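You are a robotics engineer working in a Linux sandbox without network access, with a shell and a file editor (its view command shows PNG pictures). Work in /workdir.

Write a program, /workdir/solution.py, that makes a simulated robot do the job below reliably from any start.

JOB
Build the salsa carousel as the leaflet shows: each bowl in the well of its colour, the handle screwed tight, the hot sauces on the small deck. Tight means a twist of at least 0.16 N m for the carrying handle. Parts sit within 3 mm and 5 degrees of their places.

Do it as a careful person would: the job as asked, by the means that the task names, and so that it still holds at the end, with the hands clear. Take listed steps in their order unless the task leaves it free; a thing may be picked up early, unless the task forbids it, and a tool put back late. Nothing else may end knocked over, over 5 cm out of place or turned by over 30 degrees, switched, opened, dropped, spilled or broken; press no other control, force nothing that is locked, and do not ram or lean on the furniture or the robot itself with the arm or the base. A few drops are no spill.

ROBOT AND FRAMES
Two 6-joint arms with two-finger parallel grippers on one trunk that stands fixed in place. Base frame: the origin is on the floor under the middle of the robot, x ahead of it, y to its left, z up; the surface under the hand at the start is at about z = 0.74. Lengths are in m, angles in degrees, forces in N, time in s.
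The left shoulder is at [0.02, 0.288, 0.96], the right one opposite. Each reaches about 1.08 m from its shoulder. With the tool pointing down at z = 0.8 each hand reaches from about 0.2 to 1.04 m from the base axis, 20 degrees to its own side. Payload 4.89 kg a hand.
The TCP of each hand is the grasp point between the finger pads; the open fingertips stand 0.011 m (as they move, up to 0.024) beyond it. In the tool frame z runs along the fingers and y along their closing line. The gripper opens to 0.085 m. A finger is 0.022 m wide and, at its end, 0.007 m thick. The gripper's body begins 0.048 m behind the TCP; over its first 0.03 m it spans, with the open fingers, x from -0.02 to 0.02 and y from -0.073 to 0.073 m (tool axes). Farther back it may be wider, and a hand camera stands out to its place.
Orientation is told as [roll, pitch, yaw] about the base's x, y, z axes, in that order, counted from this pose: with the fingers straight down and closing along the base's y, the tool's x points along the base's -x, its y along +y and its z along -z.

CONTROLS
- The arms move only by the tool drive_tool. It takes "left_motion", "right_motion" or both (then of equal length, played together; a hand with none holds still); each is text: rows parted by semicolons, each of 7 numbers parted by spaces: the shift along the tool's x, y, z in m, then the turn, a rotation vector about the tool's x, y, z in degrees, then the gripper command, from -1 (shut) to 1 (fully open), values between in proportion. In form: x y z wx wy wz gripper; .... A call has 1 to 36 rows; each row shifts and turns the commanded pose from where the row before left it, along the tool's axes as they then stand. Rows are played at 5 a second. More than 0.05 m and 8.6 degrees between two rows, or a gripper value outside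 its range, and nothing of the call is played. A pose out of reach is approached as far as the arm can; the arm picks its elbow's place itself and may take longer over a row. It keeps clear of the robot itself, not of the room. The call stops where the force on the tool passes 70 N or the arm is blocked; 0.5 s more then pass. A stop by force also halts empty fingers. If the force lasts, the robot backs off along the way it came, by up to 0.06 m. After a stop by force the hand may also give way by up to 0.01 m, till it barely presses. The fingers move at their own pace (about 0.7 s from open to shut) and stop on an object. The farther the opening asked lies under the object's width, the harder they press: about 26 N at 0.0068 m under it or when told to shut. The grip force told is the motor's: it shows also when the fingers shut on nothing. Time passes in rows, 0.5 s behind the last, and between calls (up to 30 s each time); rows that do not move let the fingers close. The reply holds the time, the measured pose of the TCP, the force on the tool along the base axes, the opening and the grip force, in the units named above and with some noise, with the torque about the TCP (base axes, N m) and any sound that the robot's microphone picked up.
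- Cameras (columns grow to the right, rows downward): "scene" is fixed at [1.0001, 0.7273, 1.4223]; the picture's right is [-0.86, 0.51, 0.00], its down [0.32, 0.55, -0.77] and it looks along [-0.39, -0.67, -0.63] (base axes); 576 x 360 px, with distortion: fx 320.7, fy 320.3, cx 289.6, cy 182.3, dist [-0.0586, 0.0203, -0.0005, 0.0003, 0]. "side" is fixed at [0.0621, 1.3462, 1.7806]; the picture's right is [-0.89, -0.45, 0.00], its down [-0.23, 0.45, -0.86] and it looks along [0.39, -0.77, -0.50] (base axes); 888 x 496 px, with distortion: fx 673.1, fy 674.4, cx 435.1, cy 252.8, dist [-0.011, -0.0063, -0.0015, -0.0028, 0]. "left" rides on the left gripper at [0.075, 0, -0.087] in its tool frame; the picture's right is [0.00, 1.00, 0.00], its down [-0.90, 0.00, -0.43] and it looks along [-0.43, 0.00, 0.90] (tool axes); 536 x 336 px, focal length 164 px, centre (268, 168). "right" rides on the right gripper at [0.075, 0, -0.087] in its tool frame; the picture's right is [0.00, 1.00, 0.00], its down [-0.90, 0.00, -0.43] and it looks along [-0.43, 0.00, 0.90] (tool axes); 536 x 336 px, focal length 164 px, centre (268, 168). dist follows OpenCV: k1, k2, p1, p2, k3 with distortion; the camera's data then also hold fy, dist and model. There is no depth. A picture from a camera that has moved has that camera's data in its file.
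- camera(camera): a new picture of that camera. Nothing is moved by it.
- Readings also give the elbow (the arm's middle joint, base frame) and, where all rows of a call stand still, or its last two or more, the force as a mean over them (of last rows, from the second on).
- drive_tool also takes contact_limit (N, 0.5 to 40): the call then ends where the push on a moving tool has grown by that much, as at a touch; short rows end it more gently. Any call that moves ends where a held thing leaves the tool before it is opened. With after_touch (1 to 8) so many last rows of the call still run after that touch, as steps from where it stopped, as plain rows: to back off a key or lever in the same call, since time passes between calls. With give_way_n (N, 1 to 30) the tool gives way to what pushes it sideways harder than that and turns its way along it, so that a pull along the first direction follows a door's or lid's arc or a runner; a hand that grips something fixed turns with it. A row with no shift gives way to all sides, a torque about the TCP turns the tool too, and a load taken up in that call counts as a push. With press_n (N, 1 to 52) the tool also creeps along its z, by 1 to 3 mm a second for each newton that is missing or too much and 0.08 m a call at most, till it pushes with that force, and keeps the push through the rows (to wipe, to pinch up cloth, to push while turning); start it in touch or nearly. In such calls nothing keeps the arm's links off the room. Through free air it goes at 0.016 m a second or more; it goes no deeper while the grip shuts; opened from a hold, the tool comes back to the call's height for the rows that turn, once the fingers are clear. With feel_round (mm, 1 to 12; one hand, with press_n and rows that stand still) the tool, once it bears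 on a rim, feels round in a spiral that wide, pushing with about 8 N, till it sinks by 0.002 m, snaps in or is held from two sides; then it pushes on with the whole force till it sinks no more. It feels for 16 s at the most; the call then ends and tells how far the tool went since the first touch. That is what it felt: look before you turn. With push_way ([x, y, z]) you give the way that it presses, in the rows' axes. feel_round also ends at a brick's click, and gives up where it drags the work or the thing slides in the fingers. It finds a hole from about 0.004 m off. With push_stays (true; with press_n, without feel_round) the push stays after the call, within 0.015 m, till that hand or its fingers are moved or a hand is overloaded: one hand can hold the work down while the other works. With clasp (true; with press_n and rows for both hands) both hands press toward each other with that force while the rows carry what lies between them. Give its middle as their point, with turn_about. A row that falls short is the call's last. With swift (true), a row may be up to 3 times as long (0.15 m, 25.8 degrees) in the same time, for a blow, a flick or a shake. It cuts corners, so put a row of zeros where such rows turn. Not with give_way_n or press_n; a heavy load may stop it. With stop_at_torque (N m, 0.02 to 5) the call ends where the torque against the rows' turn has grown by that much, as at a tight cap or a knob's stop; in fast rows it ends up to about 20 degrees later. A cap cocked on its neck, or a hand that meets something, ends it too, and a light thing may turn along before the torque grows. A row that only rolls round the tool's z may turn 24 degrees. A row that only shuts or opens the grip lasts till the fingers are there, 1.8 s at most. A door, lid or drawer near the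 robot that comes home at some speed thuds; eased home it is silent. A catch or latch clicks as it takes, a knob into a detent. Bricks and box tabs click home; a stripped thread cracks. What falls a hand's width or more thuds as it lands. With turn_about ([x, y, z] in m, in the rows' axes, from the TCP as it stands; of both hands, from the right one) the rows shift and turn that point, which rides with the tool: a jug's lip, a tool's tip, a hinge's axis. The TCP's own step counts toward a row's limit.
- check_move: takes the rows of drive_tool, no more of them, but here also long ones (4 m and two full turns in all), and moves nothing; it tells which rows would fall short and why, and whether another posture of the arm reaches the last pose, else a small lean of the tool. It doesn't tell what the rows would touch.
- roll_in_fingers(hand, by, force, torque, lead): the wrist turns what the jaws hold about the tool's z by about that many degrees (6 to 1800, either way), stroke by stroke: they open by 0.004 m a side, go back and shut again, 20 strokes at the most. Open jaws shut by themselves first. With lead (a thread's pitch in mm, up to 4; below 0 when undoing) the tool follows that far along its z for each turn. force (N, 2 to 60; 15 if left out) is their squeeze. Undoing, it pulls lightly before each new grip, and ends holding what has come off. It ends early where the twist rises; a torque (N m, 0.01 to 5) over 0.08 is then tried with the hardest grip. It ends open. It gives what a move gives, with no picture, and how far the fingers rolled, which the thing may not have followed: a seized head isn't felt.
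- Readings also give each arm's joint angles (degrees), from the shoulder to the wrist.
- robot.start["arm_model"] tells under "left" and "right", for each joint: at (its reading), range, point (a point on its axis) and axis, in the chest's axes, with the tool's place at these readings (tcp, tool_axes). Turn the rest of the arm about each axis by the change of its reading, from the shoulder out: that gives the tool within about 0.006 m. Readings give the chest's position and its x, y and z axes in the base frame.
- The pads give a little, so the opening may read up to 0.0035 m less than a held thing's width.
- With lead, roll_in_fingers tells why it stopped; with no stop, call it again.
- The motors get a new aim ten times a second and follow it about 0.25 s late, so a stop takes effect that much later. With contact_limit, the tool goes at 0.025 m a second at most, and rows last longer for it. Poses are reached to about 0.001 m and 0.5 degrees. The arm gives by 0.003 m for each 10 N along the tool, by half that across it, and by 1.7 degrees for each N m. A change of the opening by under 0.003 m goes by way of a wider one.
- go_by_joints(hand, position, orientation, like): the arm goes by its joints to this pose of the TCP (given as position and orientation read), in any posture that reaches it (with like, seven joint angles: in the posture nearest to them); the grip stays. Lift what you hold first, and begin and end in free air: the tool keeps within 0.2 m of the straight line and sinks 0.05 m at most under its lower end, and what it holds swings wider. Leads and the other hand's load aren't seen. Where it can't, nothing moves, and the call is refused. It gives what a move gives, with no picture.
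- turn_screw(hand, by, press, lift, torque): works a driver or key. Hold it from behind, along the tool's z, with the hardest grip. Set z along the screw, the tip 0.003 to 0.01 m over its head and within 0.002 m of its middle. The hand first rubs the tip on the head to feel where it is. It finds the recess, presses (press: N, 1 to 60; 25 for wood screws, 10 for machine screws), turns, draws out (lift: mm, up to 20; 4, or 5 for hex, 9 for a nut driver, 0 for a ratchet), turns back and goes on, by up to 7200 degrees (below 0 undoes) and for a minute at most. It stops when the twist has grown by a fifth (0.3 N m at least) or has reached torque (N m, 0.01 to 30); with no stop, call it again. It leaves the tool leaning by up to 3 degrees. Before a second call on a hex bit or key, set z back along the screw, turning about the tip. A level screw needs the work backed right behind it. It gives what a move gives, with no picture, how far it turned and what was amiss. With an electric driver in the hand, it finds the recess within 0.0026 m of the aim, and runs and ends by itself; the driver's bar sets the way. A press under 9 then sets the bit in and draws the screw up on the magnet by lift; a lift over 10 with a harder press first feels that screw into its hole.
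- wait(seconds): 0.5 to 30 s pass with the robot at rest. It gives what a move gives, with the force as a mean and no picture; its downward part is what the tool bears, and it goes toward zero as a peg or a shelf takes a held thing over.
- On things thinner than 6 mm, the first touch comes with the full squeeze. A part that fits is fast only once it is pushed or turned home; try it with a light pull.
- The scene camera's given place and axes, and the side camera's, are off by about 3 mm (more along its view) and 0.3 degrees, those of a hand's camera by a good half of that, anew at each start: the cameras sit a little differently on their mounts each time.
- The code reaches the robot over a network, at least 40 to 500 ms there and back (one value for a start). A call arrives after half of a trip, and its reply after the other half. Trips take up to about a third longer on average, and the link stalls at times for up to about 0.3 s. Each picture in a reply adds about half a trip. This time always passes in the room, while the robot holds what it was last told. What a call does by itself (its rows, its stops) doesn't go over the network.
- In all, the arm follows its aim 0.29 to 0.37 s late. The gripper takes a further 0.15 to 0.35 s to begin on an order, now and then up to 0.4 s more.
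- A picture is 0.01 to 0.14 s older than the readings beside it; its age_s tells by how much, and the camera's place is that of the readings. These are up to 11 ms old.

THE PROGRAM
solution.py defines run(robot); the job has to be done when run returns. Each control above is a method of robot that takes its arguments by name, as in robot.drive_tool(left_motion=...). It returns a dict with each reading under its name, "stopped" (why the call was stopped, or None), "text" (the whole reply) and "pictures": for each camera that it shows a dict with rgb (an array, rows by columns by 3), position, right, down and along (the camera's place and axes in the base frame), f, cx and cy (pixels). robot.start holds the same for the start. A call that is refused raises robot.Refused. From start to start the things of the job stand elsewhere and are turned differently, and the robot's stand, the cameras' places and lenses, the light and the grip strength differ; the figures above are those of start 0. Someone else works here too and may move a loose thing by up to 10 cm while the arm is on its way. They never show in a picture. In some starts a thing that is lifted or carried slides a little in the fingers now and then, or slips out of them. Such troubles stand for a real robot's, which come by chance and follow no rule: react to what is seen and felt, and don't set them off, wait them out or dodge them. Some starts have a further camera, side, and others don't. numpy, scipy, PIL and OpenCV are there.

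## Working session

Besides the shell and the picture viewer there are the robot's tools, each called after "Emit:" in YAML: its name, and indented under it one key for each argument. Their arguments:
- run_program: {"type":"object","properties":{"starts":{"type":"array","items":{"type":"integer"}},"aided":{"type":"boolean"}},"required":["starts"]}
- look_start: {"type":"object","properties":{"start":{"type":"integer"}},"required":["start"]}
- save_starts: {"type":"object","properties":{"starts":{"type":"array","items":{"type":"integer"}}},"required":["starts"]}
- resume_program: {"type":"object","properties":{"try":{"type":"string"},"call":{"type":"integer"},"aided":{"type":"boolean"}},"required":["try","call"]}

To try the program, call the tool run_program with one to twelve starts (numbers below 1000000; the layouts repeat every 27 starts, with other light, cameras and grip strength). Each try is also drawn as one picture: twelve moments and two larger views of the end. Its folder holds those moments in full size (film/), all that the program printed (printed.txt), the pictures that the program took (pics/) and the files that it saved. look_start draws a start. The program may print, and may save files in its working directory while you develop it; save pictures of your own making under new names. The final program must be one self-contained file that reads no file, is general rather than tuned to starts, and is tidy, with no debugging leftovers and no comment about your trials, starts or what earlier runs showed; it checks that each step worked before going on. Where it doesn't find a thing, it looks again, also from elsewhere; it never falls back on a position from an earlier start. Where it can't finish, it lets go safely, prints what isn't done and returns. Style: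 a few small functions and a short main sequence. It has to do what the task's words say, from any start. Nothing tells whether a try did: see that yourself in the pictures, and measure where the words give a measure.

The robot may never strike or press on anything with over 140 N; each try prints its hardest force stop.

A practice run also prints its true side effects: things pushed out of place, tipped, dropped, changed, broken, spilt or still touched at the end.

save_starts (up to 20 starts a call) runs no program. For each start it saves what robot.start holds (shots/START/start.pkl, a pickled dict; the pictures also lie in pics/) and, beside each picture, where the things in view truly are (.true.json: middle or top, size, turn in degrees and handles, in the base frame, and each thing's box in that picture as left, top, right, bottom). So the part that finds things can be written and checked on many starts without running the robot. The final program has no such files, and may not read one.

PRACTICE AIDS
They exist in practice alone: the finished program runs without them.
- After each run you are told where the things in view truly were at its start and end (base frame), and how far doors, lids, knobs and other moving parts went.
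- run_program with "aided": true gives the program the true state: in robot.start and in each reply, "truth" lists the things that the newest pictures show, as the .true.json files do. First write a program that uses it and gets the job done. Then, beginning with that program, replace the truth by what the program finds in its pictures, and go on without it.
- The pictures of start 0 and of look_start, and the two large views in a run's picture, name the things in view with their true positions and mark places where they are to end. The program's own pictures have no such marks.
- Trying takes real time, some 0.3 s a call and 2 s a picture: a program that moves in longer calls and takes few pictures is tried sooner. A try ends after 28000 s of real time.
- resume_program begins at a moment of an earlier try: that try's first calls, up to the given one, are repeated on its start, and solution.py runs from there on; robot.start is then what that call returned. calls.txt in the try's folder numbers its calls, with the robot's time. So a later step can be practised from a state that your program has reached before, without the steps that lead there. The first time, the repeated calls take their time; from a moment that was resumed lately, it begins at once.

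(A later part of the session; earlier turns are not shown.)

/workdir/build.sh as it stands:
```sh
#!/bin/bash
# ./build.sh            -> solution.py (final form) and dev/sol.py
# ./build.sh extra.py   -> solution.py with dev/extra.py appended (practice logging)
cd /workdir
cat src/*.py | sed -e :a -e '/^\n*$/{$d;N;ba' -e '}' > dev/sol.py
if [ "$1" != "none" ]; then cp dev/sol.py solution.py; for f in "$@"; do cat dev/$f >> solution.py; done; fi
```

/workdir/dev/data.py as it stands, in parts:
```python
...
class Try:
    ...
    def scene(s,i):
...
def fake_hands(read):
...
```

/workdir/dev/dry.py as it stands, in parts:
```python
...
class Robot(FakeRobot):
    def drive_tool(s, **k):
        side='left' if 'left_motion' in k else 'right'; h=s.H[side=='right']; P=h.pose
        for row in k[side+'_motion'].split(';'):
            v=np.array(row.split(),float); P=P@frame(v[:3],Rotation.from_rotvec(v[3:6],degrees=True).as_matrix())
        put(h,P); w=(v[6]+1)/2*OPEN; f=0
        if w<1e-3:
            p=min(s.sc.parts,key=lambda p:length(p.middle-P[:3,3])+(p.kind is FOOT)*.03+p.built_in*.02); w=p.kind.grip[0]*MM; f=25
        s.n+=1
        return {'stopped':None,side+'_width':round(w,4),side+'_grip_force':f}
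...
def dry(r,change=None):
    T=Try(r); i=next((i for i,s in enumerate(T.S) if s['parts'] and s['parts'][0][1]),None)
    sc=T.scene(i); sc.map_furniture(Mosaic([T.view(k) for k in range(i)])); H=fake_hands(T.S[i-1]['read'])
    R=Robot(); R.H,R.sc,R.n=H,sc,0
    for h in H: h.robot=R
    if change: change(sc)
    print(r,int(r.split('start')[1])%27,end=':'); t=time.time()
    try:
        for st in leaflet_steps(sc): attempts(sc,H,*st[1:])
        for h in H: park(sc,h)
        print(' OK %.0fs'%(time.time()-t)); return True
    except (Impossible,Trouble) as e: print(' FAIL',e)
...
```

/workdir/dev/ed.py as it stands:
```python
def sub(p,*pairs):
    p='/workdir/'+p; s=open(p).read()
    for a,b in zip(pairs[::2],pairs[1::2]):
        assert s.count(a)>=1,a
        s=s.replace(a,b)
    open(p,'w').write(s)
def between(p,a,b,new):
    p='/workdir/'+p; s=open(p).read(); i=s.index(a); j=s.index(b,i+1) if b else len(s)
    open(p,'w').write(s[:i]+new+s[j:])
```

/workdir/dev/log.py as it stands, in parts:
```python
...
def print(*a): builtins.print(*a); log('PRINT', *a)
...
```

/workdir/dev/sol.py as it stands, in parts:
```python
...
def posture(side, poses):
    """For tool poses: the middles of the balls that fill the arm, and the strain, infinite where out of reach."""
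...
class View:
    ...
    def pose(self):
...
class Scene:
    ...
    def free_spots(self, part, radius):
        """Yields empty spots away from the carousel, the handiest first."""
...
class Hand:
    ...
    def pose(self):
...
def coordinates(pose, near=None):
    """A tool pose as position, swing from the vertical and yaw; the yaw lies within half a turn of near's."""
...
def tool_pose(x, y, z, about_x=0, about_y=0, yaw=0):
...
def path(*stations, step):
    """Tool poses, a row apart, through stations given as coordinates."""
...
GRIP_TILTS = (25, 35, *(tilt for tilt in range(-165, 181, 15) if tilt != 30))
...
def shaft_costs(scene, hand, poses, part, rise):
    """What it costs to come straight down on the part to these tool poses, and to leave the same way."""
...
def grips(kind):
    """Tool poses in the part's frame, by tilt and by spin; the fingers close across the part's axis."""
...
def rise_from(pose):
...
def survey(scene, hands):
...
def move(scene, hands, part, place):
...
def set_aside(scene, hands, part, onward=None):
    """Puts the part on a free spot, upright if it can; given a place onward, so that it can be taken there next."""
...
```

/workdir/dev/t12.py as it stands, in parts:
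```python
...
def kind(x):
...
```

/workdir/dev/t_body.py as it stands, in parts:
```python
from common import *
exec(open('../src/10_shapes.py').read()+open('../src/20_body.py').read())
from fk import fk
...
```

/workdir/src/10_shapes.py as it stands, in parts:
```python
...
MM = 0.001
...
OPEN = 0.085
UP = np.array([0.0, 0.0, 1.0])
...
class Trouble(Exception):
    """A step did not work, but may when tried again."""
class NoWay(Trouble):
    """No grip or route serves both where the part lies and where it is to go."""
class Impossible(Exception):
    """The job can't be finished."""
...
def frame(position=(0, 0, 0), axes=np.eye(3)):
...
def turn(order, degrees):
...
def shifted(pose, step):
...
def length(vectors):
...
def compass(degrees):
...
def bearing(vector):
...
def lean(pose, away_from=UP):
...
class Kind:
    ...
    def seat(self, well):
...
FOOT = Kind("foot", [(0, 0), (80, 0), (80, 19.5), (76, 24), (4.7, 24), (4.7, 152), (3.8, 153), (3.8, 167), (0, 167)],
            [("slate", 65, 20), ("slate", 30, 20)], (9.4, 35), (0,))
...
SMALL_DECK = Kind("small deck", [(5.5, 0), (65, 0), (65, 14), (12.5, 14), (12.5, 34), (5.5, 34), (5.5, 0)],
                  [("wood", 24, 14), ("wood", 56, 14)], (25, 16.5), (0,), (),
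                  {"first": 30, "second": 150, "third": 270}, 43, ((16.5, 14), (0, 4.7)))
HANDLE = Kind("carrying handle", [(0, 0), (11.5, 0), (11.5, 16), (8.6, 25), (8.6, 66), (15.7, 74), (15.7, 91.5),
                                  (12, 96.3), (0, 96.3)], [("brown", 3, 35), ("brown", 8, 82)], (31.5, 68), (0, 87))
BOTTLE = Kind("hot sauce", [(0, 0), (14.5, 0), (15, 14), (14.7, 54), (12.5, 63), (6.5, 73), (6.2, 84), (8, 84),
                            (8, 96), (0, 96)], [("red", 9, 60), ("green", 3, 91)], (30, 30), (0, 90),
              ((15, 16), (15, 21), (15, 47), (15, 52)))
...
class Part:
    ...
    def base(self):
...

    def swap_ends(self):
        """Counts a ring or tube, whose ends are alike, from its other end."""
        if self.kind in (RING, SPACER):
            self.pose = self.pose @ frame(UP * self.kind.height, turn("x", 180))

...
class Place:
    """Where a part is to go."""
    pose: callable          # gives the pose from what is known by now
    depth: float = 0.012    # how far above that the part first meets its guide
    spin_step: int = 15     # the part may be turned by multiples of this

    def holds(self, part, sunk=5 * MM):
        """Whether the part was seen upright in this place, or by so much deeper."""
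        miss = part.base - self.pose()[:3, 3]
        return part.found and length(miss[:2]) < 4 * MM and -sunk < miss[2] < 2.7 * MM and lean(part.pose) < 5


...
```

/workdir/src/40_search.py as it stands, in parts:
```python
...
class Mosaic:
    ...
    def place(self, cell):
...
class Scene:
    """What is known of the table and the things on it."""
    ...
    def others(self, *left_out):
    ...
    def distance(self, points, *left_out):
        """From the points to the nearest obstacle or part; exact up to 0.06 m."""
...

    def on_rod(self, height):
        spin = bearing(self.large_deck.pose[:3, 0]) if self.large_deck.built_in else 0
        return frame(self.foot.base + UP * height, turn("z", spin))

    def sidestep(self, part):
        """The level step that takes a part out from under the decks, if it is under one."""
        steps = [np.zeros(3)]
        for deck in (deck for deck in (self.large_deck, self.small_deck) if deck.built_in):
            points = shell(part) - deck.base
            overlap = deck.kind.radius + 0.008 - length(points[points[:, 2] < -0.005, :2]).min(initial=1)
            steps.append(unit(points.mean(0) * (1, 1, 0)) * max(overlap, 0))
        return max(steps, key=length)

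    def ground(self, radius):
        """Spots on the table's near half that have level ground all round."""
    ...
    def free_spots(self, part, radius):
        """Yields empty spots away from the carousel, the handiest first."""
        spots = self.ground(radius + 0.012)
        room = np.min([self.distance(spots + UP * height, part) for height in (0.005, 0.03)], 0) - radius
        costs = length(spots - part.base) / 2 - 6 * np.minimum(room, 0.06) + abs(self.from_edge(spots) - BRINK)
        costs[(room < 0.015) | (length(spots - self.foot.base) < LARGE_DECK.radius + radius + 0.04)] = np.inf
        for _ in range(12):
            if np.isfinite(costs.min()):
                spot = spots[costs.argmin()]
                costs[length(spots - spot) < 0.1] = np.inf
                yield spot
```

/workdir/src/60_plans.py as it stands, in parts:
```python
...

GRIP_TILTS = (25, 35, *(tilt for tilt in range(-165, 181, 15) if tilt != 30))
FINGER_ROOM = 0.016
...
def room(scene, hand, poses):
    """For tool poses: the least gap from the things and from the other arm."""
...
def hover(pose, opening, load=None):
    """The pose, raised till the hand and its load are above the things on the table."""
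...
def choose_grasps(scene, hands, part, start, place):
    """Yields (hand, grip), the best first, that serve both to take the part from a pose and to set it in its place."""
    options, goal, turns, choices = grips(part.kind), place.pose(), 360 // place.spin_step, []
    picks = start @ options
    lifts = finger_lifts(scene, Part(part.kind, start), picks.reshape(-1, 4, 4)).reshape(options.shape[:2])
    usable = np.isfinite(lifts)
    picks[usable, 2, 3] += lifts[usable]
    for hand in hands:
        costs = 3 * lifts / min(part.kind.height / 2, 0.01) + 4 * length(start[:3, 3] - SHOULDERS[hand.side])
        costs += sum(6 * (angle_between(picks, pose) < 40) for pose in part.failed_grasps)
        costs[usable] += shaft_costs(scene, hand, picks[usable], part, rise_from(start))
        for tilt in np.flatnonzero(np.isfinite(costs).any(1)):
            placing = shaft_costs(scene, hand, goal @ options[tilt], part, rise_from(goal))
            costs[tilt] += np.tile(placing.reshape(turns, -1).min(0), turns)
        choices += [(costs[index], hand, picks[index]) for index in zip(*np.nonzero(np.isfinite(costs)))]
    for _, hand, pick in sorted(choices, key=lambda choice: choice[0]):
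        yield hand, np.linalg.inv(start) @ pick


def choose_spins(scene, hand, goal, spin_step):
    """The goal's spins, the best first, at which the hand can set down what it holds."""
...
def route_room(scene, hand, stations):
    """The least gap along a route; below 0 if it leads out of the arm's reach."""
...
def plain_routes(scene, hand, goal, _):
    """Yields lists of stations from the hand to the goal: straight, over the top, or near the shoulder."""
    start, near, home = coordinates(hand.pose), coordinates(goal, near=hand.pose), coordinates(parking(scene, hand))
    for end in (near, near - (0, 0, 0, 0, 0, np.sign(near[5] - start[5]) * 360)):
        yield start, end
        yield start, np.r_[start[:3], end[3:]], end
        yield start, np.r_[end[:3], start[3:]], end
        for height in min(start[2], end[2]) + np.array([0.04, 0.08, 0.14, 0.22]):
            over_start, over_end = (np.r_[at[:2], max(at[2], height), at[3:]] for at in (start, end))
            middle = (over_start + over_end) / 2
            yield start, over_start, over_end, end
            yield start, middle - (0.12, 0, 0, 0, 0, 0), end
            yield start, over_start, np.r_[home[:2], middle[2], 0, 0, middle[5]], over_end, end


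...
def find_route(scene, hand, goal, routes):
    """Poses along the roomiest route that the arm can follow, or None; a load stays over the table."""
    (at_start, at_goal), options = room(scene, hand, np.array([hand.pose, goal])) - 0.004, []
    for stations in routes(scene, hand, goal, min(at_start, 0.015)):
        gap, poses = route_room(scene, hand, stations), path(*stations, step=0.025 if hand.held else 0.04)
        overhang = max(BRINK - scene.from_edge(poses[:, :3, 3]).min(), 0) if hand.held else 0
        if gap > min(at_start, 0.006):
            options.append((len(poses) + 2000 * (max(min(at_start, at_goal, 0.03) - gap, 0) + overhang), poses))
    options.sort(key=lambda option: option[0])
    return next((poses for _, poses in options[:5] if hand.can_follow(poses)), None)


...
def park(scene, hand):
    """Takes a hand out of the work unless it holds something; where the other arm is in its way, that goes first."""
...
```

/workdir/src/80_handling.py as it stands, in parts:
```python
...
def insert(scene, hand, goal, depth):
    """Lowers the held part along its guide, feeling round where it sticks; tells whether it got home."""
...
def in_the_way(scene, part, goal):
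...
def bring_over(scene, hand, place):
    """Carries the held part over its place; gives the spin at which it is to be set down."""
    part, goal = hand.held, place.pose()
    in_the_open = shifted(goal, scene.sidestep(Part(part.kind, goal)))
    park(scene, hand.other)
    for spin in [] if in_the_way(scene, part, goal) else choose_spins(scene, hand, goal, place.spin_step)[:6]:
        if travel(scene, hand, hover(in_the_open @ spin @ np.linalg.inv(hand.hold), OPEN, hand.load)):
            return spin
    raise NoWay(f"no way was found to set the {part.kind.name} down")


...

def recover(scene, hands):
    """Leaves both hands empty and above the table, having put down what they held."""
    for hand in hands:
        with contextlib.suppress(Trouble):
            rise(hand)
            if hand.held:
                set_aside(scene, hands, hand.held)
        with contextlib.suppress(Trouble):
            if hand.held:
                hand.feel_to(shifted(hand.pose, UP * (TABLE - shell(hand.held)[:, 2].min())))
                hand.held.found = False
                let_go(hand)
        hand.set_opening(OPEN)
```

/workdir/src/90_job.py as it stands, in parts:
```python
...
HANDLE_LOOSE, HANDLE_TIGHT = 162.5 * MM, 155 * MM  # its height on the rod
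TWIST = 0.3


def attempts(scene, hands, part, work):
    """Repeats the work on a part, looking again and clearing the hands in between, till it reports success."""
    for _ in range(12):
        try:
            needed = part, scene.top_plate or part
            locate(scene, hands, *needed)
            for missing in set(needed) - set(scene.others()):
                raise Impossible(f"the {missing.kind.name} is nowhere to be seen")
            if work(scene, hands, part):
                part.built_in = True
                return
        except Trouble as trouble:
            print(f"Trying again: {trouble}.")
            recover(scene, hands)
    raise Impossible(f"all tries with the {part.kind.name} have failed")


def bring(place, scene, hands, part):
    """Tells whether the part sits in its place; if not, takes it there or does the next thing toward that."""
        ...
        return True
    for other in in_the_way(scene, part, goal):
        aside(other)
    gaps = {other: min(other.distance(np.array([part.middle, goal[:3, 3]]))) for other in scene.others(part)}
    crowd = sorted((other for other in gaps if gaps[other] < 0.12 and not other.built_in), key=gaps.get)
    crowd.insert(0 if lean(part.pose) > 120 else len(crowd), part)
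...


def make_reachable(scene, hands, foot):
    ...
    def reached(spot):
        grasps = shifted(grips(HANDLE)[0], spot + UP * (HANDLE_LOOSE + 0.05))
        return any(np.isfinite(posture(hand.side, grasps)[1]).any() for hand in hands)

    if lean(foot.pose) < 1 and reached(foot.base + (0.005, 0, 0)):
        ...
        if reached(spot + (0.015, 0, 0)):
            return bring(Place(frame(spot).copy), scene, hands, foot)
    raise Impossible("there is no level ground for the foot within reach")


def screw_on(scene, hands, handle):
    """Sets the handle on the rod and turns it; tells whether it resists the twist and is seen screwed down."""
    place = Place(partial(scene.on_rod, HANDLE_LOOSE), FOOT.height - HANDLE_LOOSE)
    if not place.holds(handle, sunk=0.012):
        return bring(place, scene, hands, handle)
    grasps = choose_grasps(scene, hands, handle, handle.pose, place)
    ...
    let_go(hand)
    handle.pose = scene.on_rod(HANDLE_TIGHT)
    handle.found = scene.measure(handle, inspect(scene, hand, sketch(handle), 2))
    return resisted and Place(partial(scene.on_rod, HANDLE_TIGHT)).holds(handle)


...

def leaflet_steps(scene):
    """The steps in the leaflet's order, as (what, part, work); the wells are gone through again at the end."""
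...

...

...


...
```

```bash
cd /workdir/dev && grep -h "check.*short" ../runs/01*/log.txt | cut -c1-330 | head -3; export OMP_NUM_THREADS=1 OPENBLAS_NUM_THREADS=1 && sed -i 's/p=min(s.sc.parts,key/p=h.held or min(s.sc.parts,key/' dry.py && (timeout 560 python3 dry.py '017*' > /tmp/d1.txt 2>&1 & timeout 560 python3 dry.py '01[56]*' > /tmp/d2.txt 2>&1; wait); cut -c1-330 /tmp/d1.txt /tmp/d2.txt | head -50
```

```text
  35    53   check {'stopped': None, 'text': 'right hand would fall short: row 2, 3, 4, 5 (row 2: joint 3 at its end (1 is at the shoulder); short by 0.017 m and 8.0 degrees; no clear posture reaches the last pose from here)', 'right hand would fall short': 'row 2, 3, 4, 5 (row 2: joint 3 at its end (1 is at the shoulder); short
  36    53   check {'stopped': None, 'text': 'right hand would fall short: row 12, 13 (row 12: joint 3 at its end (1 is at the shoulder); short by 0.04 m and 2.0 degrees; no clear posture reaches the last pose from here; it does with the tool turned by [30.0, 0.0, 0.0] degrees about the base axes)', 'right hand would fall short'
  39    53   check {'stopped': None, 'text': 'right hand would fall short: row 17 (row 17: joint 6 at its end (1 is at the shoulder); short by 0.012 m and 5.0 degrees; another posture of the arm reaches the last pose)', 'right hand would fall short': 'row 17 (row 17: joint 6 at its end (1 is at the shoulder); short by 0.012 m an
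017_start130 22: beaR19>35 larL35>35 bluR7[4-16]>30 yelR0>0 greR15>15 redL0[8-16]>0 spaR30>30 smaR15>15 carR15>15 carL0 hotL15>15 hotL15>15 hotL15[8-16]>15 OK 21s
017_start126 18: beaR35>35 redR0[10-16]>0(aside 0) larL35>35 bluR15>15 yelR14[2-16]>30 greR25>25 redR15>15 spaR30>30 smaR0>0 carR35>35 carL0 hotR15[8-16]>15 hotL55[2-16]>35 hotR15[9-16]>75 OK 23s
017_start123 15: beaR35>35 smaR0>0(aside 0) hotR0>0(aside 0) larL35>35 bluR12[2-16]>30 yelL0>0 greR0[10-16]>0 redR8[4-16]>35 spaR35>35 smaR0>0 carR25>25 carR0 hotL0>0 hotL15[9-16]>15 hotL15[4-16]>15 OK 25s
017_start122 14: beaR35>35 hotL0>0(aside 0) larL35>35 bluR25>25 yelL0[6-16]>0 greR35>35 redR15>15 spaR30[2-16]>30 smaR15>15 carR15>15 carL0 hotL15[5-16]>15 hotL15>15 hotR15>15 OK 23s
017_start118 10: beaR35>35 larL35>35 bluL0[4-16]>0 yelR15[4-16]>15 greR15>15 redR0>0 spaR35>35 smaR15>15 carR15>15 carR0 hotL15>15 hotL15>15 hotR33[7-10]>60 OK 22s
017_start115 7: beaR35>35 larL35>35 bluR10[1-16]>15 yelR15[6-16]>15 greR25>25 redL16[2-16]>15 spaR35>35 smaR15>15 carR35[9-16]>35 carL0 hotL15[1-16]>15 hotL15[5-16]>15 hotL15>15(aside 0) hotL0>0(aside 0) hotL15>15(aside 0) hotL0>0(aside 0) hotL15>15(aside 0) hotL0>0(aside 0) hotL15>15(aside 0) hotL0>0(aside 0) hotL15>15(aside 0)
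017_start112 4: beaR35>35 hotL0>0(aside 0) larL30>30 bluR15>15 yelR0[5-16]>0 greR15>15 redR0>0 spaR30[3-16]>30 smaR0>0 carR25>25 carR0 hotL15[5-16]>15 hotL15>15 hotL15>15 OK 22s
017_start109 1: beaR35>35 larL30>30 bluR15>15 yelR15[9-16]>15 greR15>15 redR0>0 spaR45[1-16]>45 smaR0>0 carR0>0 carR0 hotR15>15(aside 0) hotL0>0(aside 0) hotR15>15 hotR15[8-16]>15 hotL15[7-16]>15 OK 25s
017_start108 0: beaR35[6-16]>35 smaR0>0(aside 0) hotL15>15(aside 0) larL35>35 bluR15[6-16]>15 yelR0>0 greR15>35 redR15>15 spaR30>30 smaR0>0 carR0[10-16]>0 carR0 hotR15[9-16]>15 hotR15>15 hotL15[9-16]>15 OK 23s
016_start93 12: beaR35>35 larL35>35 bluL16[1-16]>15 yelR15[7-16]>15 greR29>35 redR25>25 spaR35>35 smaR15>15 carR35>35 carL0 hotL15>15 hotR35[6-16]>35 hotL15[6-16]>75(aside 0) hotL15>15 OK 21s
016_start90 9: beaR35>35 larL35>35 bluR0[9-16]>0 yelR15>15 greR15[9-16]>15 redR15>15 spaR35>35 smaR0>0 carR34>33(aside 87) carR42>45 carR0 hotL15[5-16]>15 hotL15[5-16]>15 hotL15>15 OK 34s
016_start89 8: beaR35>35 larL45>45 bluR15>15 yelR0>0 greR9>25 redR15>15 spaR30>30 smaR0>0 carR15[3-16]>15 carR0 hotR0>0 hotR15[2-16]>15 hotL15>75(aside 0) hotR35>35 OK 23s
016_start86 5: beaR13[5-16]>35 larL45>45 bluR15[6-16]>15 yelR0[9-16]>0 greR15>15 redR9[3-16]>15 spaR35>35 smaR15>15 carR25>25 carR0 hotL25>25 hotR25>25 hotR0[5-16]>0 OK 21s
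016_start84 3: beaR35>35 larL35>35 bluR15[3-16]>15 yelR9>15 greR0>0 redL0[9-16]>0 spaR30[6-16]>30 smaR0>0 carR19>18(aside 87) carR42>45 carR0 hotL15>15 hotR15[2-16]>15 hotR15[8-16]>15 OK 34s
016_start83 2: beaR35>35 hotR0[9-16]>0(aside 0) larL35>35 bluR0[5-16]>0 yelR0>0 greR15>15 redR15>15 spaR30>30 smaR15>15 carR0[8-16]>0 carR0 hotL15>15 hotR15>15 hotL15[2-16]>15 OK 22s
016_start82 1: beaR35>35 larL30>30 bluR15>15 yelR15[9-16]>15 greR15>15 redR0>0 spaR45[2-16]>45 smaR0>0 carR0>0 carR0 hotR15[9-16]>15 hotL15>15 hotL15[8-16]>15 OK 21s
016_start102 21: beaR35>35 larL30>30 bluR15[5-16]>15 yelR0[5-16]>0 greR25>25 redR15>15 spaR35>35 smaR0>0 carR15>15 carL0 hotL15[2-16]>15 hotL15>15 hotL30>60 OK 20s
016_start100 19: beaR35>35 larL35>35 bluR35>35 yelR10[3-16]>15 greR25>25 redR0>0 spaR18>75 smaR0>0 carR15>15 carL0 hotL15[3-16]>15 hotL15>15 hotL15[2-16]>15 OK 19s
015_start79 25: beaR35>35 larL35>35 bluR15>15 yelR15[4-16]>15 greR15>15 redR13>15 spaR35[6-16]>35 smaR15>15 carR25>25 carR0 hotL15[4-16]>15 hotR15[6-13]>15 hotL15[7-16]>15(aside 0) hotL0>0(aside 0) hotL15>15(aside 0) hotL0>0(aside 0) hotL15>15(aside 0) hotL0>0(aside 0) hotL15>15(aside 0) hotL0>0(aside 0) hotL15>15(aside 0) hotL0
015_start78 24: beaR25>35 larL35>35 bluR27>30 yelR15>15 greR15[8-16]>15 redR15[4-16]>15 spaR35>35 smaR15>15 carR25[7-16]>25 carL0 hotR15[8-13]>15 hotL0[1-16]>0 hotL15[8-16]>75 OK 17s
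015_start71 17: beaR35>35 larL35>35 bluR15>15 yelR0>0 greR15[7-16]>15 redR9[2-16]>30 spaR30>60 smaR0>0 carR15>15 carR0 hotL15>15(aside 0) hotL0>0(aside 0) hotR0>0 hotR15[6-16]>15 hotR15[8-16]>15 OK 21s
015_start67 13: beaR35>35 smaR15>15(aside 0) larL35>35 bluR25[10-16]>25 yelR11[5-16]>15 greR25>25 redR25[7-16]>25 spaR35>35 smaR25>25 carR25>25Trying again: no way was found to take the carrying handle.
Trying again: no way was found to take the carrying handle.
Trying again: no way was found to take the carrying handle.
Trying again: no way was found to take the carrying handle.
Trying again: no way was found to take the carrying handle.
Trying again: no way was found to take the carrying handle.
Trying again: no way was found to take the carrying handle.
Trying again: no way was found to take the carrying handle.
Trying again: no way was found to take the carrying handle.
Trying again: no way was found to take the carrying handle.
Trying again: no way was found to take the carrying handle.
 FAIL all tries with the carrying handle have failed
015_start60 6: beaR35>35 larL45>45 bluR8[3-16]>15 yelR25>25 greR21>25 redR25>25 spaR35>35 smaR15>15 carR0>0 carR0 hotL15>15 hotR15[5-16]>15 hotL15>15 OK 17s
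```

```bash
cd /workdir/dev && export OMP_NUM_THREADS=1 OPENBLAS_NUM_THREADS=1 && cat > t16.py <<'E'
from dry import *
for r in ('015_start67','017_start115','015_start79'):
    T=Try(r); i=next((i for i,s in enumerate(T.S) if s['parts'] and s['parts'][0][1]),None)
    print(r,i,T.scene(i).foot.base,T.scene(-1).foot.base,T.scene(i).foot.built_in)
T=Try('017_start115'); sc=T.scene(-1); H=fake_hands(T.S[-1]['read'])
d=sc.small_deck; b=sc.bottles[2]
for w in d.kind.wells:
    goal=d.pose@frame(d.kind.seat(w)); print(w,goal[:3,3],bearing(goal[:3,3]-d.base))
for keep in (True,False):
  for q in sc.bottles[:2]: q.found=keep
  for h in H:
    print(h.side,{t:int(np.isfinite(shaft_costs(sc,h,goal@grips(BOTTLE)[k],b,rise_from(goal))).sum()) for k,t in enumerate(GRIP_TILTS) if abs(t)<80})
print(np.array(list(sc.free_spots(b,b.kind.radius))).T)
E
python3 t16.py
```

```text
015_start67 30 [ 0.85 -0.    0.74] [ 0.8  -0.03  0.74] True
017_start115 29 [0.71 0.04 0.74] [0.71 0.04 0.74] True
015_start79 30 [ 0.79 -0.01  0.74] [ 0.8  -0.01  0.74] True
first [0.72 0.09 0.86] 74.0643957079545
second [0.67 0.03 0.86] -165.93405214905601
third [0.74 0.01 0.86] -45.93320590971289
left {25: 0, 35: 0, -75: 0, -60: 0, -45: 0, -30: 0, -15: 7, 0: 8, 15: 5, 45: 0, 60: 0, 75: 0}
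right {25: 4, 35: 3, -75: 1, -60: 2, -45: 3, -30: 3, -15: 7, 0: 10, 15: 7, 45: 3, 60: 2, 75: 1}
left {25: 0, 35: 0, -75: 0, -60: 0, -45: 0, -30: 0, -15: 7, 0: 8, 15: 5, 45: 0, 60: 0, 75: 0}
right {25: 4, 35: 3, -75: 1, -60: 2, -45: 3, -30: 3, -15: 7, 0: 10, 15: 7, 45: 3, 60: 2, 75: 1}
[[ 0.66  0.66  0.6   0.67  0.72  0.57  0.75  0.57  0.76  0.58  0.82  0.66]
 [ 0.43  0.33  0.51  0.23  0.51  0.38  0.38  0.27  0.28  0.17  0.49 -0.14]
 [ 0.75  0.75  0.74  0.75  0.74  0.75  0.75  0.75  0.75  0.74  0.74  0.75]]
```

```bash
cd /workdir && cat > /tmp/e4.py <<'E'
import sys; sys.path.insert(0,'/workdir/dev')
from ed import *
sub('src/10_shapes.py', '''    spin_step: int = 15     # the part may be turned by multiples of this
''', '''    spin_step: int = 15     # the part may be turned by multiples of this
    dead_ends: tuple = ()   # (hand, tilt of its grip) with which no route led there
''')
sub('src/40_search.py', 'for _ in range(12):', 'for _ in range(18):')
sub('src/60_plans.py', 'GRIP_TILTS = (25, 35, *(tilt for tilt in range(-165, 181, 15) if tilt != 30))', 'GRIP_TILTS = (*range(-165, 16, 15), 25, 35, *range(45, 181, 15))',
'''        costs[usable] += shaft_costs(scene, hand, picks[usable], part, rise_from(start))
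''', '''        costs[usable] += shaft_costs(scene, hand, picks[usable], part, rise_from(start))
        for tilt in (tilt for other, tilt in place.dead_ends if other is hand):
            costs[abs(lean(options) - tilt) < 20] = np.inf
''')
sub('src/80_handling.py', '''    raise NoWay(f"no way was found to set the {part.kind.name} down")''', '''    place.dead_ends += (hand, lean(hand.hold)),
    raise NoWay(f"no way was found to set the {part.kind.name} down")''',
'''    for spin in [] if in_the_way(scene, part, goal) else choose_spins(scene, hand, goal, place.spin_step)[:6]:
''', '''    for other in in_the_way(scene, part, goal):
        raise NoWay(f"the {other.kind.name} is in the way of the {part.kind.name}")
    for spin in choose_spins(scene, hand, goal, place.spin_step)[:8]:
''')
sub('src/90_job.py', '''        grasps = shifted(grips(HANDLE)[0], spot + UP * (HANDLE_LOOSE + 0.05))
        return any(np.isfinite(posture(hand.side, grasps)[1]).any() for hand in hands)
''', '''        above = tool_pose(*spot + UP * (HANDLE_LOOSE + HANDLE.height + 0.045))
        return any(np.isfinite(posture(hand.side, above)[1]) for hand in hands)
''', '''        recover(scene, hands)
    raise Trouble(f"no way was found to take the {part.kind.name} to its place")
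''', '''        recover(scene, hands)
    place.dead_ends = ()
    raise Trouble(f"no way was found to take the {part.kind.name} to its place")
''', 'def attempts(scene, hands, part, work):', 'def attempts(scene, hands, work, part, *details):',
'''            if work(scene, hands, part):
''', '''            if work(scene, hands, part, *details):
''', 'def bring(place, scene, hands, part):', 'def bring(scene, hands, part, place):',
'bring(Place(frame(spot).copy), scene, hands, foot)', 'bring(scene, hands, foot, Place(frame(spot).copy))',
'return bring(place, scene, hands, handle)', 'return bring(scene, hands, handle, place)',
'''def screw_on(scene, hands, handle):''', '''def screw_on(scene, hands, handle, place):''',
'''    place = Place(partial(scene.on_rod, HANDLE_LOOSE), FOOT.height - HANDLE_LOOSE)
''', '', 'Place(partial(scene.on_rod, HANDLE_TIGHT)).holds(handle)', 'tight.holds(handle)',
'''    handle.pose = scene.on_rod(HANDLE_TIGHT)
''', '''    tight = scene.on_rod(HANDLE_TIGHT)
    handle.pose = tight.pose()
''')
between('src/40_search.py', '    def on_rod(self, height):', '    def sidestep(', '''    def on_rod(self, height, spin_step=15):
        def pose():
            spin = bearing(self.large_deck.pose[:3, 0]) if self.large_deck.built_in else 0
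            return frame(self.foot.base + UP * height, turn("z", spin))

        return Place(pose, FOOT.height - height, spin_step)

''')
sub('src/10_shapes.py', '''    def swap_ends(self):''', '''    def well(self, name):
        return Place(lambda: self.pose @ frame(self.kind.seat(name)))

    def swap_ends(self):''')
between('src/90_job.py', 'def leaflet_steps(', None, '''def share_out(scene):
    """Pairs the hot sauces with the small deck's wells from left to right; the farthest well comes first."""
    wells = sorted(map(scene.small_deck.well, SMALL_DECK.wells), key=lambda well: well.pose()[1, 3])
    pairs = zip(sorted(scene.bottles, key=lambda part: part.base[1] if part.found else 0), wells)
    return sorted(pairs, key=lambda pair: -pair[1].pose()[0, 3])


def build(scene, hands):
    """The leaflet's steps in their order; what stands in the wells is checked again at the end."""
    step = partial(attempts, scene, hands)
    step(make_reachable, scene.foot)
    step(bring, scene.ring, scene.on_rod(24 * MM))
    step(bring, scene.large_deck, scene.on_rod(34 * MM))
    bowls = [(part, scene.large_deck.well(colour)) for colour, part in scene.bowls.items()]
    for part, well in bowls:
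        step(bring, part, well)
    step(bring, scene.spacer, scene.on_rod(70 * MM))
    step(bring, scene.small_deck, scene.on_rod(120 * MM, spin_step=120))
    step(screw_on, scene.handle, scene.on_rod(HANDLE_LOOSE))
    sauces = share_out(scene)
    for part, well in sauces:
        step(bring, part, well)
    step(look_over, scene.small_deck)
    for part, well in bowls + sauces:
        step(bring, part, well)


def run(robot):
    readings, scene = dict(robot.start), Scene()
    left, right = hands = Hand(robot, "left", readings), Hand(robot, "right", readings)
    left.other, right.other = right, left
    try:
        survey(scene, hands)
        build(scene, hands)
        print("The carousel is built.")
    except (Trouble, Impossible) as reason:
        left_over = [part.kind.name for part in scene.parts if not (part.built_in and part.found)]
        print(f"Stopped, as {reason}. Not done: {', '.join(left_over) or 'the last check'}.")
        recover(scene, hands)
    for hand in hands if scene.table else ():
        with contextlib.suppress(Trouble):
            park(scene, hand)
''')
sub('dev/dry.py', 'for st in leaflet_steps(sc): attempts(sc,H,*st[1:])', 'build(sc,H)')
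E
python3 /tmp/e4.py && ./build.sh log.py && cd dev && export OMP_NUM_THREADS=1 OPENBLAS_NUM_THREADS=1 && (timeout 560 python3 dry.py '017*' > /tmp/d1.txt 2>&1 & timeout 560 python3 dry.py '01[56]*' > /tmp/d2.txt 2>&1; wait); cat /tmp/d1.txt /tmp/d2.txt | sed -e 's/\[[0-9-]*\]//g; s/ bea.* spa/ spa/' | cut -c1-230 | head -50
```

```text
017_start130 22: spaR30>30 smaR15>15 carR15>15 carL0 hotR15>15 hotL15>15 hotL15>15 OK 21s
017_start126 18: spaR30>30 smaR0>0 carR35>35 carL0 hotR15>15 hotL47>45 hotL45>45 OK 21s
017_start123 15: spaR35>35 smaR0>0 carR25>25 carR0 hotR15>15 hotL15>15 hotL15>15 OK 22s
017_start122 14: spaR30>30 smaR15>15 carR15>15 carL0 hotR15>15 hotL15>15 hotL15>15 OK 22s
017_start118 10: spaR35>35 smaR15>15 carR15>15 carR0 hotL21>75 hotR15>15 hotL15>15 OK 22s
017_start115 7: spaR35>35 smaR15>15 carR35>35 carL0 hotR15>15 hotL15>15 hotL15>15 OK 22s
017_start112 4: spaR30>30 smaR0>0 carR25>25 carR0 hotL15>15 hotL15>15 hotL15>15 OK 23s
017_start109 1: spaR45>45 smaR0>0 carR0>0 carR0 hotL15>15 hotR15>15 hotL15>15 OK 21s
017_start108 0: spaR30>30 smaR0>0 carR0>0 carR0 hotR15>15 hotR15>15 hotL15>15 OK 25s
016_start93 12: spaR35>35 smaR15>15 carR35>35 carL0 hotL15>15 hotR35>35 hotL15>75 OK 19s
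016_start90 9: spaR35>35 smaR0>0 carR34>33(aside 87) carR42>45 carR0 hotL15>15 hotR15>15 hotL15>15 OK 34s
016_start89 8: spaR30>30 smaR0>0 carR15>15 carR0 hotR0>0 hotR15>15 hotL15>75 OK 20s
016_start86 5: spaR35>35 smaR15>15 carR25>25 carR0 hotR0>0 hotL15>15(aside 0) hotL0>0(aside 0) hotR15>15 hotL15>15 OK 23s
016_start84 3: spaR30>30 smaR0>0 carR19>18(aside 87) carR42>45 carR0 hotR15>15 hotL15>15 hotR15>15 OK 40s
016_start83 2: spaR30>30 smaR15>15 carR0>0 carR0 hotL15>15 hotL15>15 hotR15>15 OK 21s
016_start82 1: spaR45>45 smaR0>0 carR0>0 carR0 hotL15>15 hotR15>15 hotL15>15 OK 20s
016_start102 21: spaR35>35 smaR0>0 carR15>15 carL0 hotL15>15 hotL15>15 hotL15>75 OK 21s
016_start100 19: spaR18>75 smaR0>0 carR15>15 carL0 hotL15>15 hotL15>15 hotL15>15 OK 20s
015_start79 25: spaR35>35 smaR15>15 carR25>25 carR0 hotL15>15(aside 0) hotR0>0(aside 0) hotL0>0(aside 0) hotL0>0(aside 0) hotL0>0(aside 0) hotL0>0(aside 0) hotL0>0(aside 0) hotL0>0(aside 0) hotL0>0(aside 0) hotL0>0(aside 0) hotL0>
015_start78 24: spaR35>35 smaR15>15 carR25>25 carL0 hotL0>0 hotL15>75 hotR15>15 OK 21s
015_start71 17: spaR30>60 smaR0>0 carR15>15 carR0 hotL15>15(aside 0) hotL0>0(aside 0) hotR0>0 hotR15>15 hotL15>15 OK 24s
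015_start67 13: fooR35>35 spaR35>35 smaR15>15 carR15>15 carR0 hotL15>15 hotR15>15 hotL15>15 OK 22s
015_start60 6: spaR35>35 smaR15>15 carR0>0 carR0 hotL0>0 hotL15>15 hotL15>15 OK 19s
```

```bash
cd /workdir && cat > /tmp/e5.py <<'E'
import sys; sys.path.insert(0,'/workdir/dev')
from ed import *
sub('src/60_plans.py', '''        for height in min(start[2], end[2])''', '''        for way in compass(np.arange(0, 360, 45)):
            yield start, end + (*0.11 * way, 0, 0, 0), end
        for height in min(start[2], end[2])''', 'straight, over the top, or near the shoulder', 'straight, round about, or over the top')
E
python3 /tmp/e5.py && ./build.sh log.py && cd dev && export OMP_NUM_THREADS=1 OPENBLAS_NUM_THREADS=1 && cat > t16.py <<'E'
from dry import *
_b=sol.bring_over
def b(sc,h,place):
    try: return _b(sc,h,place)
    except NoWay:
        goal=place.pose(); print('\nNOWAY',goal[:3,3],sc.foot.base,coordinates(h.pose))
        for g in (h,h.other): print(g.side,{t:int(np.isfinite(shaft_costs(sc,g,goal@grips(BOTTLE)[k],h.held,rise_from(goal))).sum()) for k,t in enumerate(GRIP_TILTS) if abs(t)<80})
        for s in choose_spins(sc,h,goal,15):
            G=hover(goal@s@np.linalg.inv(h.hold),OPEN,h.load); print(coordinates(G),posture(h.side,G)[1],room(sc,h,G[None]),max(route_room(sc,h,st) for st in plain_routes(sc,h,G,0)))
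        raise
sol.bring_over=b
for r in sys.argv[1:]: dry(r)
E
python3 t16.py 015_start79 015_start71 016_start86 | sed -e 's/\[[0-9-]*\]//g; s/ bea.* spa/ spa/' | cut -c1-230
```

```text
015_start79 25: spaR35>35 smaR15>15 carR25>25 carR0 hotL15
NOWAY [0.83 0.01 0.86] [ 0.79 -0.01  0.74] [  0.76   0.14   0.98 -10.61 -10.61 -44.99]
left {-75: 0, -60: 0, -45: 0, -30: 0, -15: 1, 0: 0, 15: 1, 25: 0, 35: 0, 45: 0, 60: 0, 75: 0}
right {-75: 0, -60: 0, -45: 0, -30: 0, -15: 0, 0: 0, 15: 0, 25: 0, 35: 0, 45: 0, 60: 0, 75: 0}
[   0.83    0.01    0.98  -14.49    3.88 -105.  ] 2.467190742984524 [0.01] 0.005592248296737671
>15(aside 0) hotR0>0(aside 0) hotL0>0(aside 0) hotL0>0(aside 0) hotL0>0(aside 0) hotL0>0(aside 0) hotL0>0(aside 0) hotL0>0(aside 0) hotL0>0(aside 0) hotL0>0(aside 0) hotL0>0(aside 0) hotL0>0(aside 0) hotL0>0(aside 0) FAIL all trie
015_start71 17: spaR30>60 smaR0>0 carR15>15 carR0 hotL15
NOWAY [ 0.8  -0.07  0.86] [ 0.76 -0.09  0.74] [  0.83   0.1    0.98  -7.5  -13.   -30.  ]
left {-75: 0, -60: 0, -45: 0, -30: 0, -15: 1, 0: 0, 15: 1, 25: 0, 35: 0, 45: 0, 60: 0, 75: 0}
right {-75: 0, -60: 0, -45: 0, -30: 0, -15: 1, 0: 8, 15: 1, 25: 0, 35: 0, 45: 0, 60: 0, 75: 0}
[   0.8    -0.06    0.98  -14.49    3.88 -105.  ] 2.7265821574061695 [0.01] 0.005592248296737671
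>15(aside 0) hotL0>0(aside 0) hotR0>0 hotR15>15 hotL15>15 OK 30s
016_start86 5: spaR35>35 smaR15>15 carR25>25 carR0 hotR0>0 hotL15
NOWAY [ 0.75 -0.12  0.86] [ 0.75 -0.08  0.74] [  0.91   0.06   0.98  -3.88 -14.5  -15.  ]
left {-75: 0, -60: 0, -45: 0, -30: 0, -15: 1, 0: 0, 15: 1, 25: 0, 35: 0, 45: 0, 60: 0, 75: 0}
right {-75: 2, -60: 5, -45: 5, -30: 5, -15: 7, 0: 10, 15: 7, 25: 5, 35: 5, 45: 5, 60: 5, 75: 2}
[  0.75  -0.12   0.98  10.61 -10.61  45.  ] 3.0017378077969514 [0.01] 0.001500000013038516
>15(aside 0) hotL0>0(aside 0) hotR15>15 hotL15>15 OK 30s
```

```bash
cd /workdir && cat > /tmp/e6.py <<'E'
import sys; sys.path.insert(0,'/workdir/dev')
from ed import *
between('src/40_search.py', '    def on_rod(self', '    def sidestep(', '''    def on_rod(self, height, spin=0, spin_step=15):
        return Place(lambda: frame(self.foot.base + UP * height, turn("z", spin)), FOOT.height - height, spin_step)

''')
sub('src/60_plans.py', 'if gap > min(at_start, 0.006):', 'if gap > min(at_start, 0.005):')
between('src/90_job.py', 'def bring(', 'def screw_on', '''def bring(scene, hands, part, place):
    """Tells whether the part sits in its place; if not, takes it there or does the next thing toward that."""
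    goal = place.pose()
    if place.holds(part):
        part.pose = frame(goal[:3, 3], part.pose[:3, :3])
        return True
    for other in in_the_way(scene, part, goal):
        set_aside(scene, hands, other)
    try:
        move(scene, hands, part, place)
    except NoWay:
        make_way(scene, hands, part, place)
    return False


def make_way(scene, hands, part, place):
    """Puts the part where a better grip can be had, or else takes a thing away that may hinder."""
    ends = np.array([part.middle, place.pose()[:3, 3]])
    gaps = {other: other.distance(ends).min() for other in scene.others(part) if not other.built_in}
    crowd = sorted((other for other in gaps if gaps[other] < 0.12), key=gaps.get)
    crowd.insert(0 if lean(part.pose) > 120 else len(crowd), part)
    for thing, onward in [(part, place), *((thing, None) for thing in crowd)]:
        with contextlib.suppress(NoWay):
            return set_aside(scene, hands, thing, onward)
        recover(scene, hands)
    place.dead_ends = ()
    raise Trouble(f"no way was found to take the {part.kind.name} to its place")


def make_reachable(scene, hands, foot):
    """Tells whether the foot stands level where the carousel's top can be worked from above; if not, moves it."""
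    def reached(spot):
        tops = np.array([tool_pose(*top) for top in spot + CAROUSEL_TOPS])
        return np.isfinite([posture(hand.side, tops)[1] for hand in hands]).any(0).all()

    if lean(foot.pose) < 1 and reached(foot.base + (0.003, 0, 0)):
        return True
    for spot in sorted(scene.ground(FOOT.radius + 0.006), key=lambda spot: length(spot - foot.base)):
        if reached(spot + (0.015, 0, 0)):
            return bring(scene, hands, foot, Place(frame(spot).copy))
    raise Impossible("there is no level ground for the foot within reach")


''')
sub('src/90_job.py', '''TWIST = 0.3
''', '''CAROUSEL_TOPS = np.array([(0, 0, 0.304), (0.022, 0.037, 0.24), (0.022, -0.037, 0.24)])  # over handle and far sauces
TWIST = 0.3
''', 'scene.on_rod(120 * MM, spin_step=120))', 'scene.on_rod(120 * MM, spin=30, spin_step=120))  # a well toward the robot')
E
python3 /tmp/e6.py && ./build.sh log.py && cd dev && export OMP_NUM_THREADS=1 OPENBLAS_NUM_THREADS=1 && (timeout 570 python3 dry.py '01[57]*' > /tmp/d1.txt 2>&1 & timeout 570 python3 dry.py '016*' > /tmp/d2.txt 2>&1; wait); cat /tmp/d1.txt /tmp/d2.txt | sed -e 's/\[[0-9-]*\]//g; s/ bea.* spa/ spa/' | cut -c1-230 | head -50
```

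```text
017_start130 22: spaR30>30 smaR15>15 carR15>15 carL0 hotR15>15 hotL15>15 hotL15>15 OK 26s
017_start126 18: spaR30>30 smaR0>0 carR35>35 carL0 hotR15>15 hotL15>75 hotL45>45 OK 30s
017_start123 15: spaR35>35 smaR0>0 carR25>25 carR0 hotR15>15 hotL15>15 hotL15>15 OK 30s
017_start122 14: spaR30>30 smaR15>15 carR15>15 carL0 hotR15>15 hotL15>15 hotL15>15 OK 28s
017_start118 10: spaR35>35 smaR15>15 carR15>15 carR0 hotR15>15 hotL15>15 hotL21>75 OK 26s
017_start115 7: spaR35>35 smaR15>15 carR35>35 carL0 hotR15>15 hotL15>15 hotL15>15 OK 25s
017_start112 4: spaR30>30 smaR0>0 carR25>25 carR0 hotR15>15 hotL15>15 hotL15>15 OK 28s
017_start109 1: spaR45>45 smaR0>0 carR0>0 carR0 hotR15>15 hotL15>15 hotL15>15 OK 26s
017_start108 0: spaR30>30 smaR0>0 carR0>0 carR0 hotR15>15 hotL15>15 hotL15>15 OK 29s
015_start79 25: spaR35>35 smaR15>15 carR25>25 carR0 hotL15>15 hotR15>15 hotL15>15 OK 24s
015_start78 24: spaR35>35 smaR15>15 carR25>25 carL0 hotR15>15 hotL15>75 hotL15>15 OK 24s
015_start71 17: spaR30>60 smaR0>0 carR15>15 carR0 hotR15>15 hotL15>15 hotL15>15 OK 24s
015_start67 13: fooR35>35 spaR35>35 smaR15>15 carR15>15 carL0 hotL15>15 hotR25>25 hotL15>15 OK 31s
015_start60 6: spaR35>35 smaR15>15 carR0>0 carR0 hotL15>15 hotR25>25 hotL15>15 OK 25s
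015_start57 3: spaR30>30 smaR0>0 carR19>18(aside 87) carR42>45 carR0 hotR15>15 hotL15>15 hotR15>15 OK 44s
016_start93 12: spaR35>35 smaR15>15 carR35>35 carL0 hotL15>75(aside 0) hotL15>15 hotR35>35 hotL15>15 OK 27s
016_start90 9: spaR35>35 smaR0>0 carR34>33(aside 87) carR42>45 carR0 hotR15>15 hotL15>15 hotL15>15 OK 43s
016_start89 8: spaR30>30 smaR0>0 carR15>15 carR0 hotR15>15 hotL30>60 hotR15>15 OK 26s
016_start86 5: spaR35>35 smaR15>15 carR25>25 carR0 hotL15>15 hotL25>25(aside 0) hotR15>15 hotL15>15 OK 28s
016_start84 3: spaR30>30 smaR0>0 carR19>18(aside 87) carR42>45 carR0 hotR15>15 hotL15>15 hotR15>15 OK 43s
016_start83 2: spaR30>30 smaR15>15 carR0>0 carR0 hotR15>15 hotL15>15 hotL15>15 OK 27s
016_start82 1: spaR45>45 smaR0>0 carR0>0 carR0 hotR15>15 hotL15>15 hotL15>15 OK 27s
016_start102 21: spaR35>35 smaR0>0 carR15>15 carL0 hotL15>15 hotL30>60 hotL15>15 OK 24s
016_start100 19: spaR18>75 smaR0>0 carR15>15 carL0 hotL15>15 hotL15>15 hotL15>15 OK 25s
```

```bash
cd /workdir && ls && wc -l src/*.py && cat build.sh && ls dev tries 2>/dev/null | head -100
```

```text
build.sh
dev
log.txt
pics
runs
shots
solution.py
src
start0
view
  301 src/10_shapes.py
   56 src/20_body.py
  209 src/30_views.py
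  269 src/40_search.py
  110 src/50_hands.py
  213 src/60_plans.py
   79 src/70_looks.py
  203 src/80_handling.py
  139 src/90_job.py
 1579 total
#!/bin/bash
# ./build.sh            -> solution.py (final form) and dev/sol.py
# ./build.sh extra.py   -> solution.py with dev/extra.py appended (practice logging)
cd /workdir
cat src/*.py | sed -e :a -e '/^\n*$/{$d;N;ba' -e '}' > dev/sol.py
if [ "$1" != "none" ]; then cp dev/sol.py solution.py; for f in "$@"; do cat dev/$f >> solution.py; done; fi
dev:
base0.py
base1.py
calib.py
common.py
data.py
dry.py
ed.py
fk.py
geo.py
lg.sh
log.py
mech.py
mem.py
ortho0.py
probe1.py
show.py
sol.py
sum.sh
t1.py
t10.py
t11.py
t12.py
t13.py
t14.py
t15.py
t16.py
t2.py
t3.py
t4.py
t5.py
t6.py
t7.py
t8.py
t9.py
t_body.py
why.py
```

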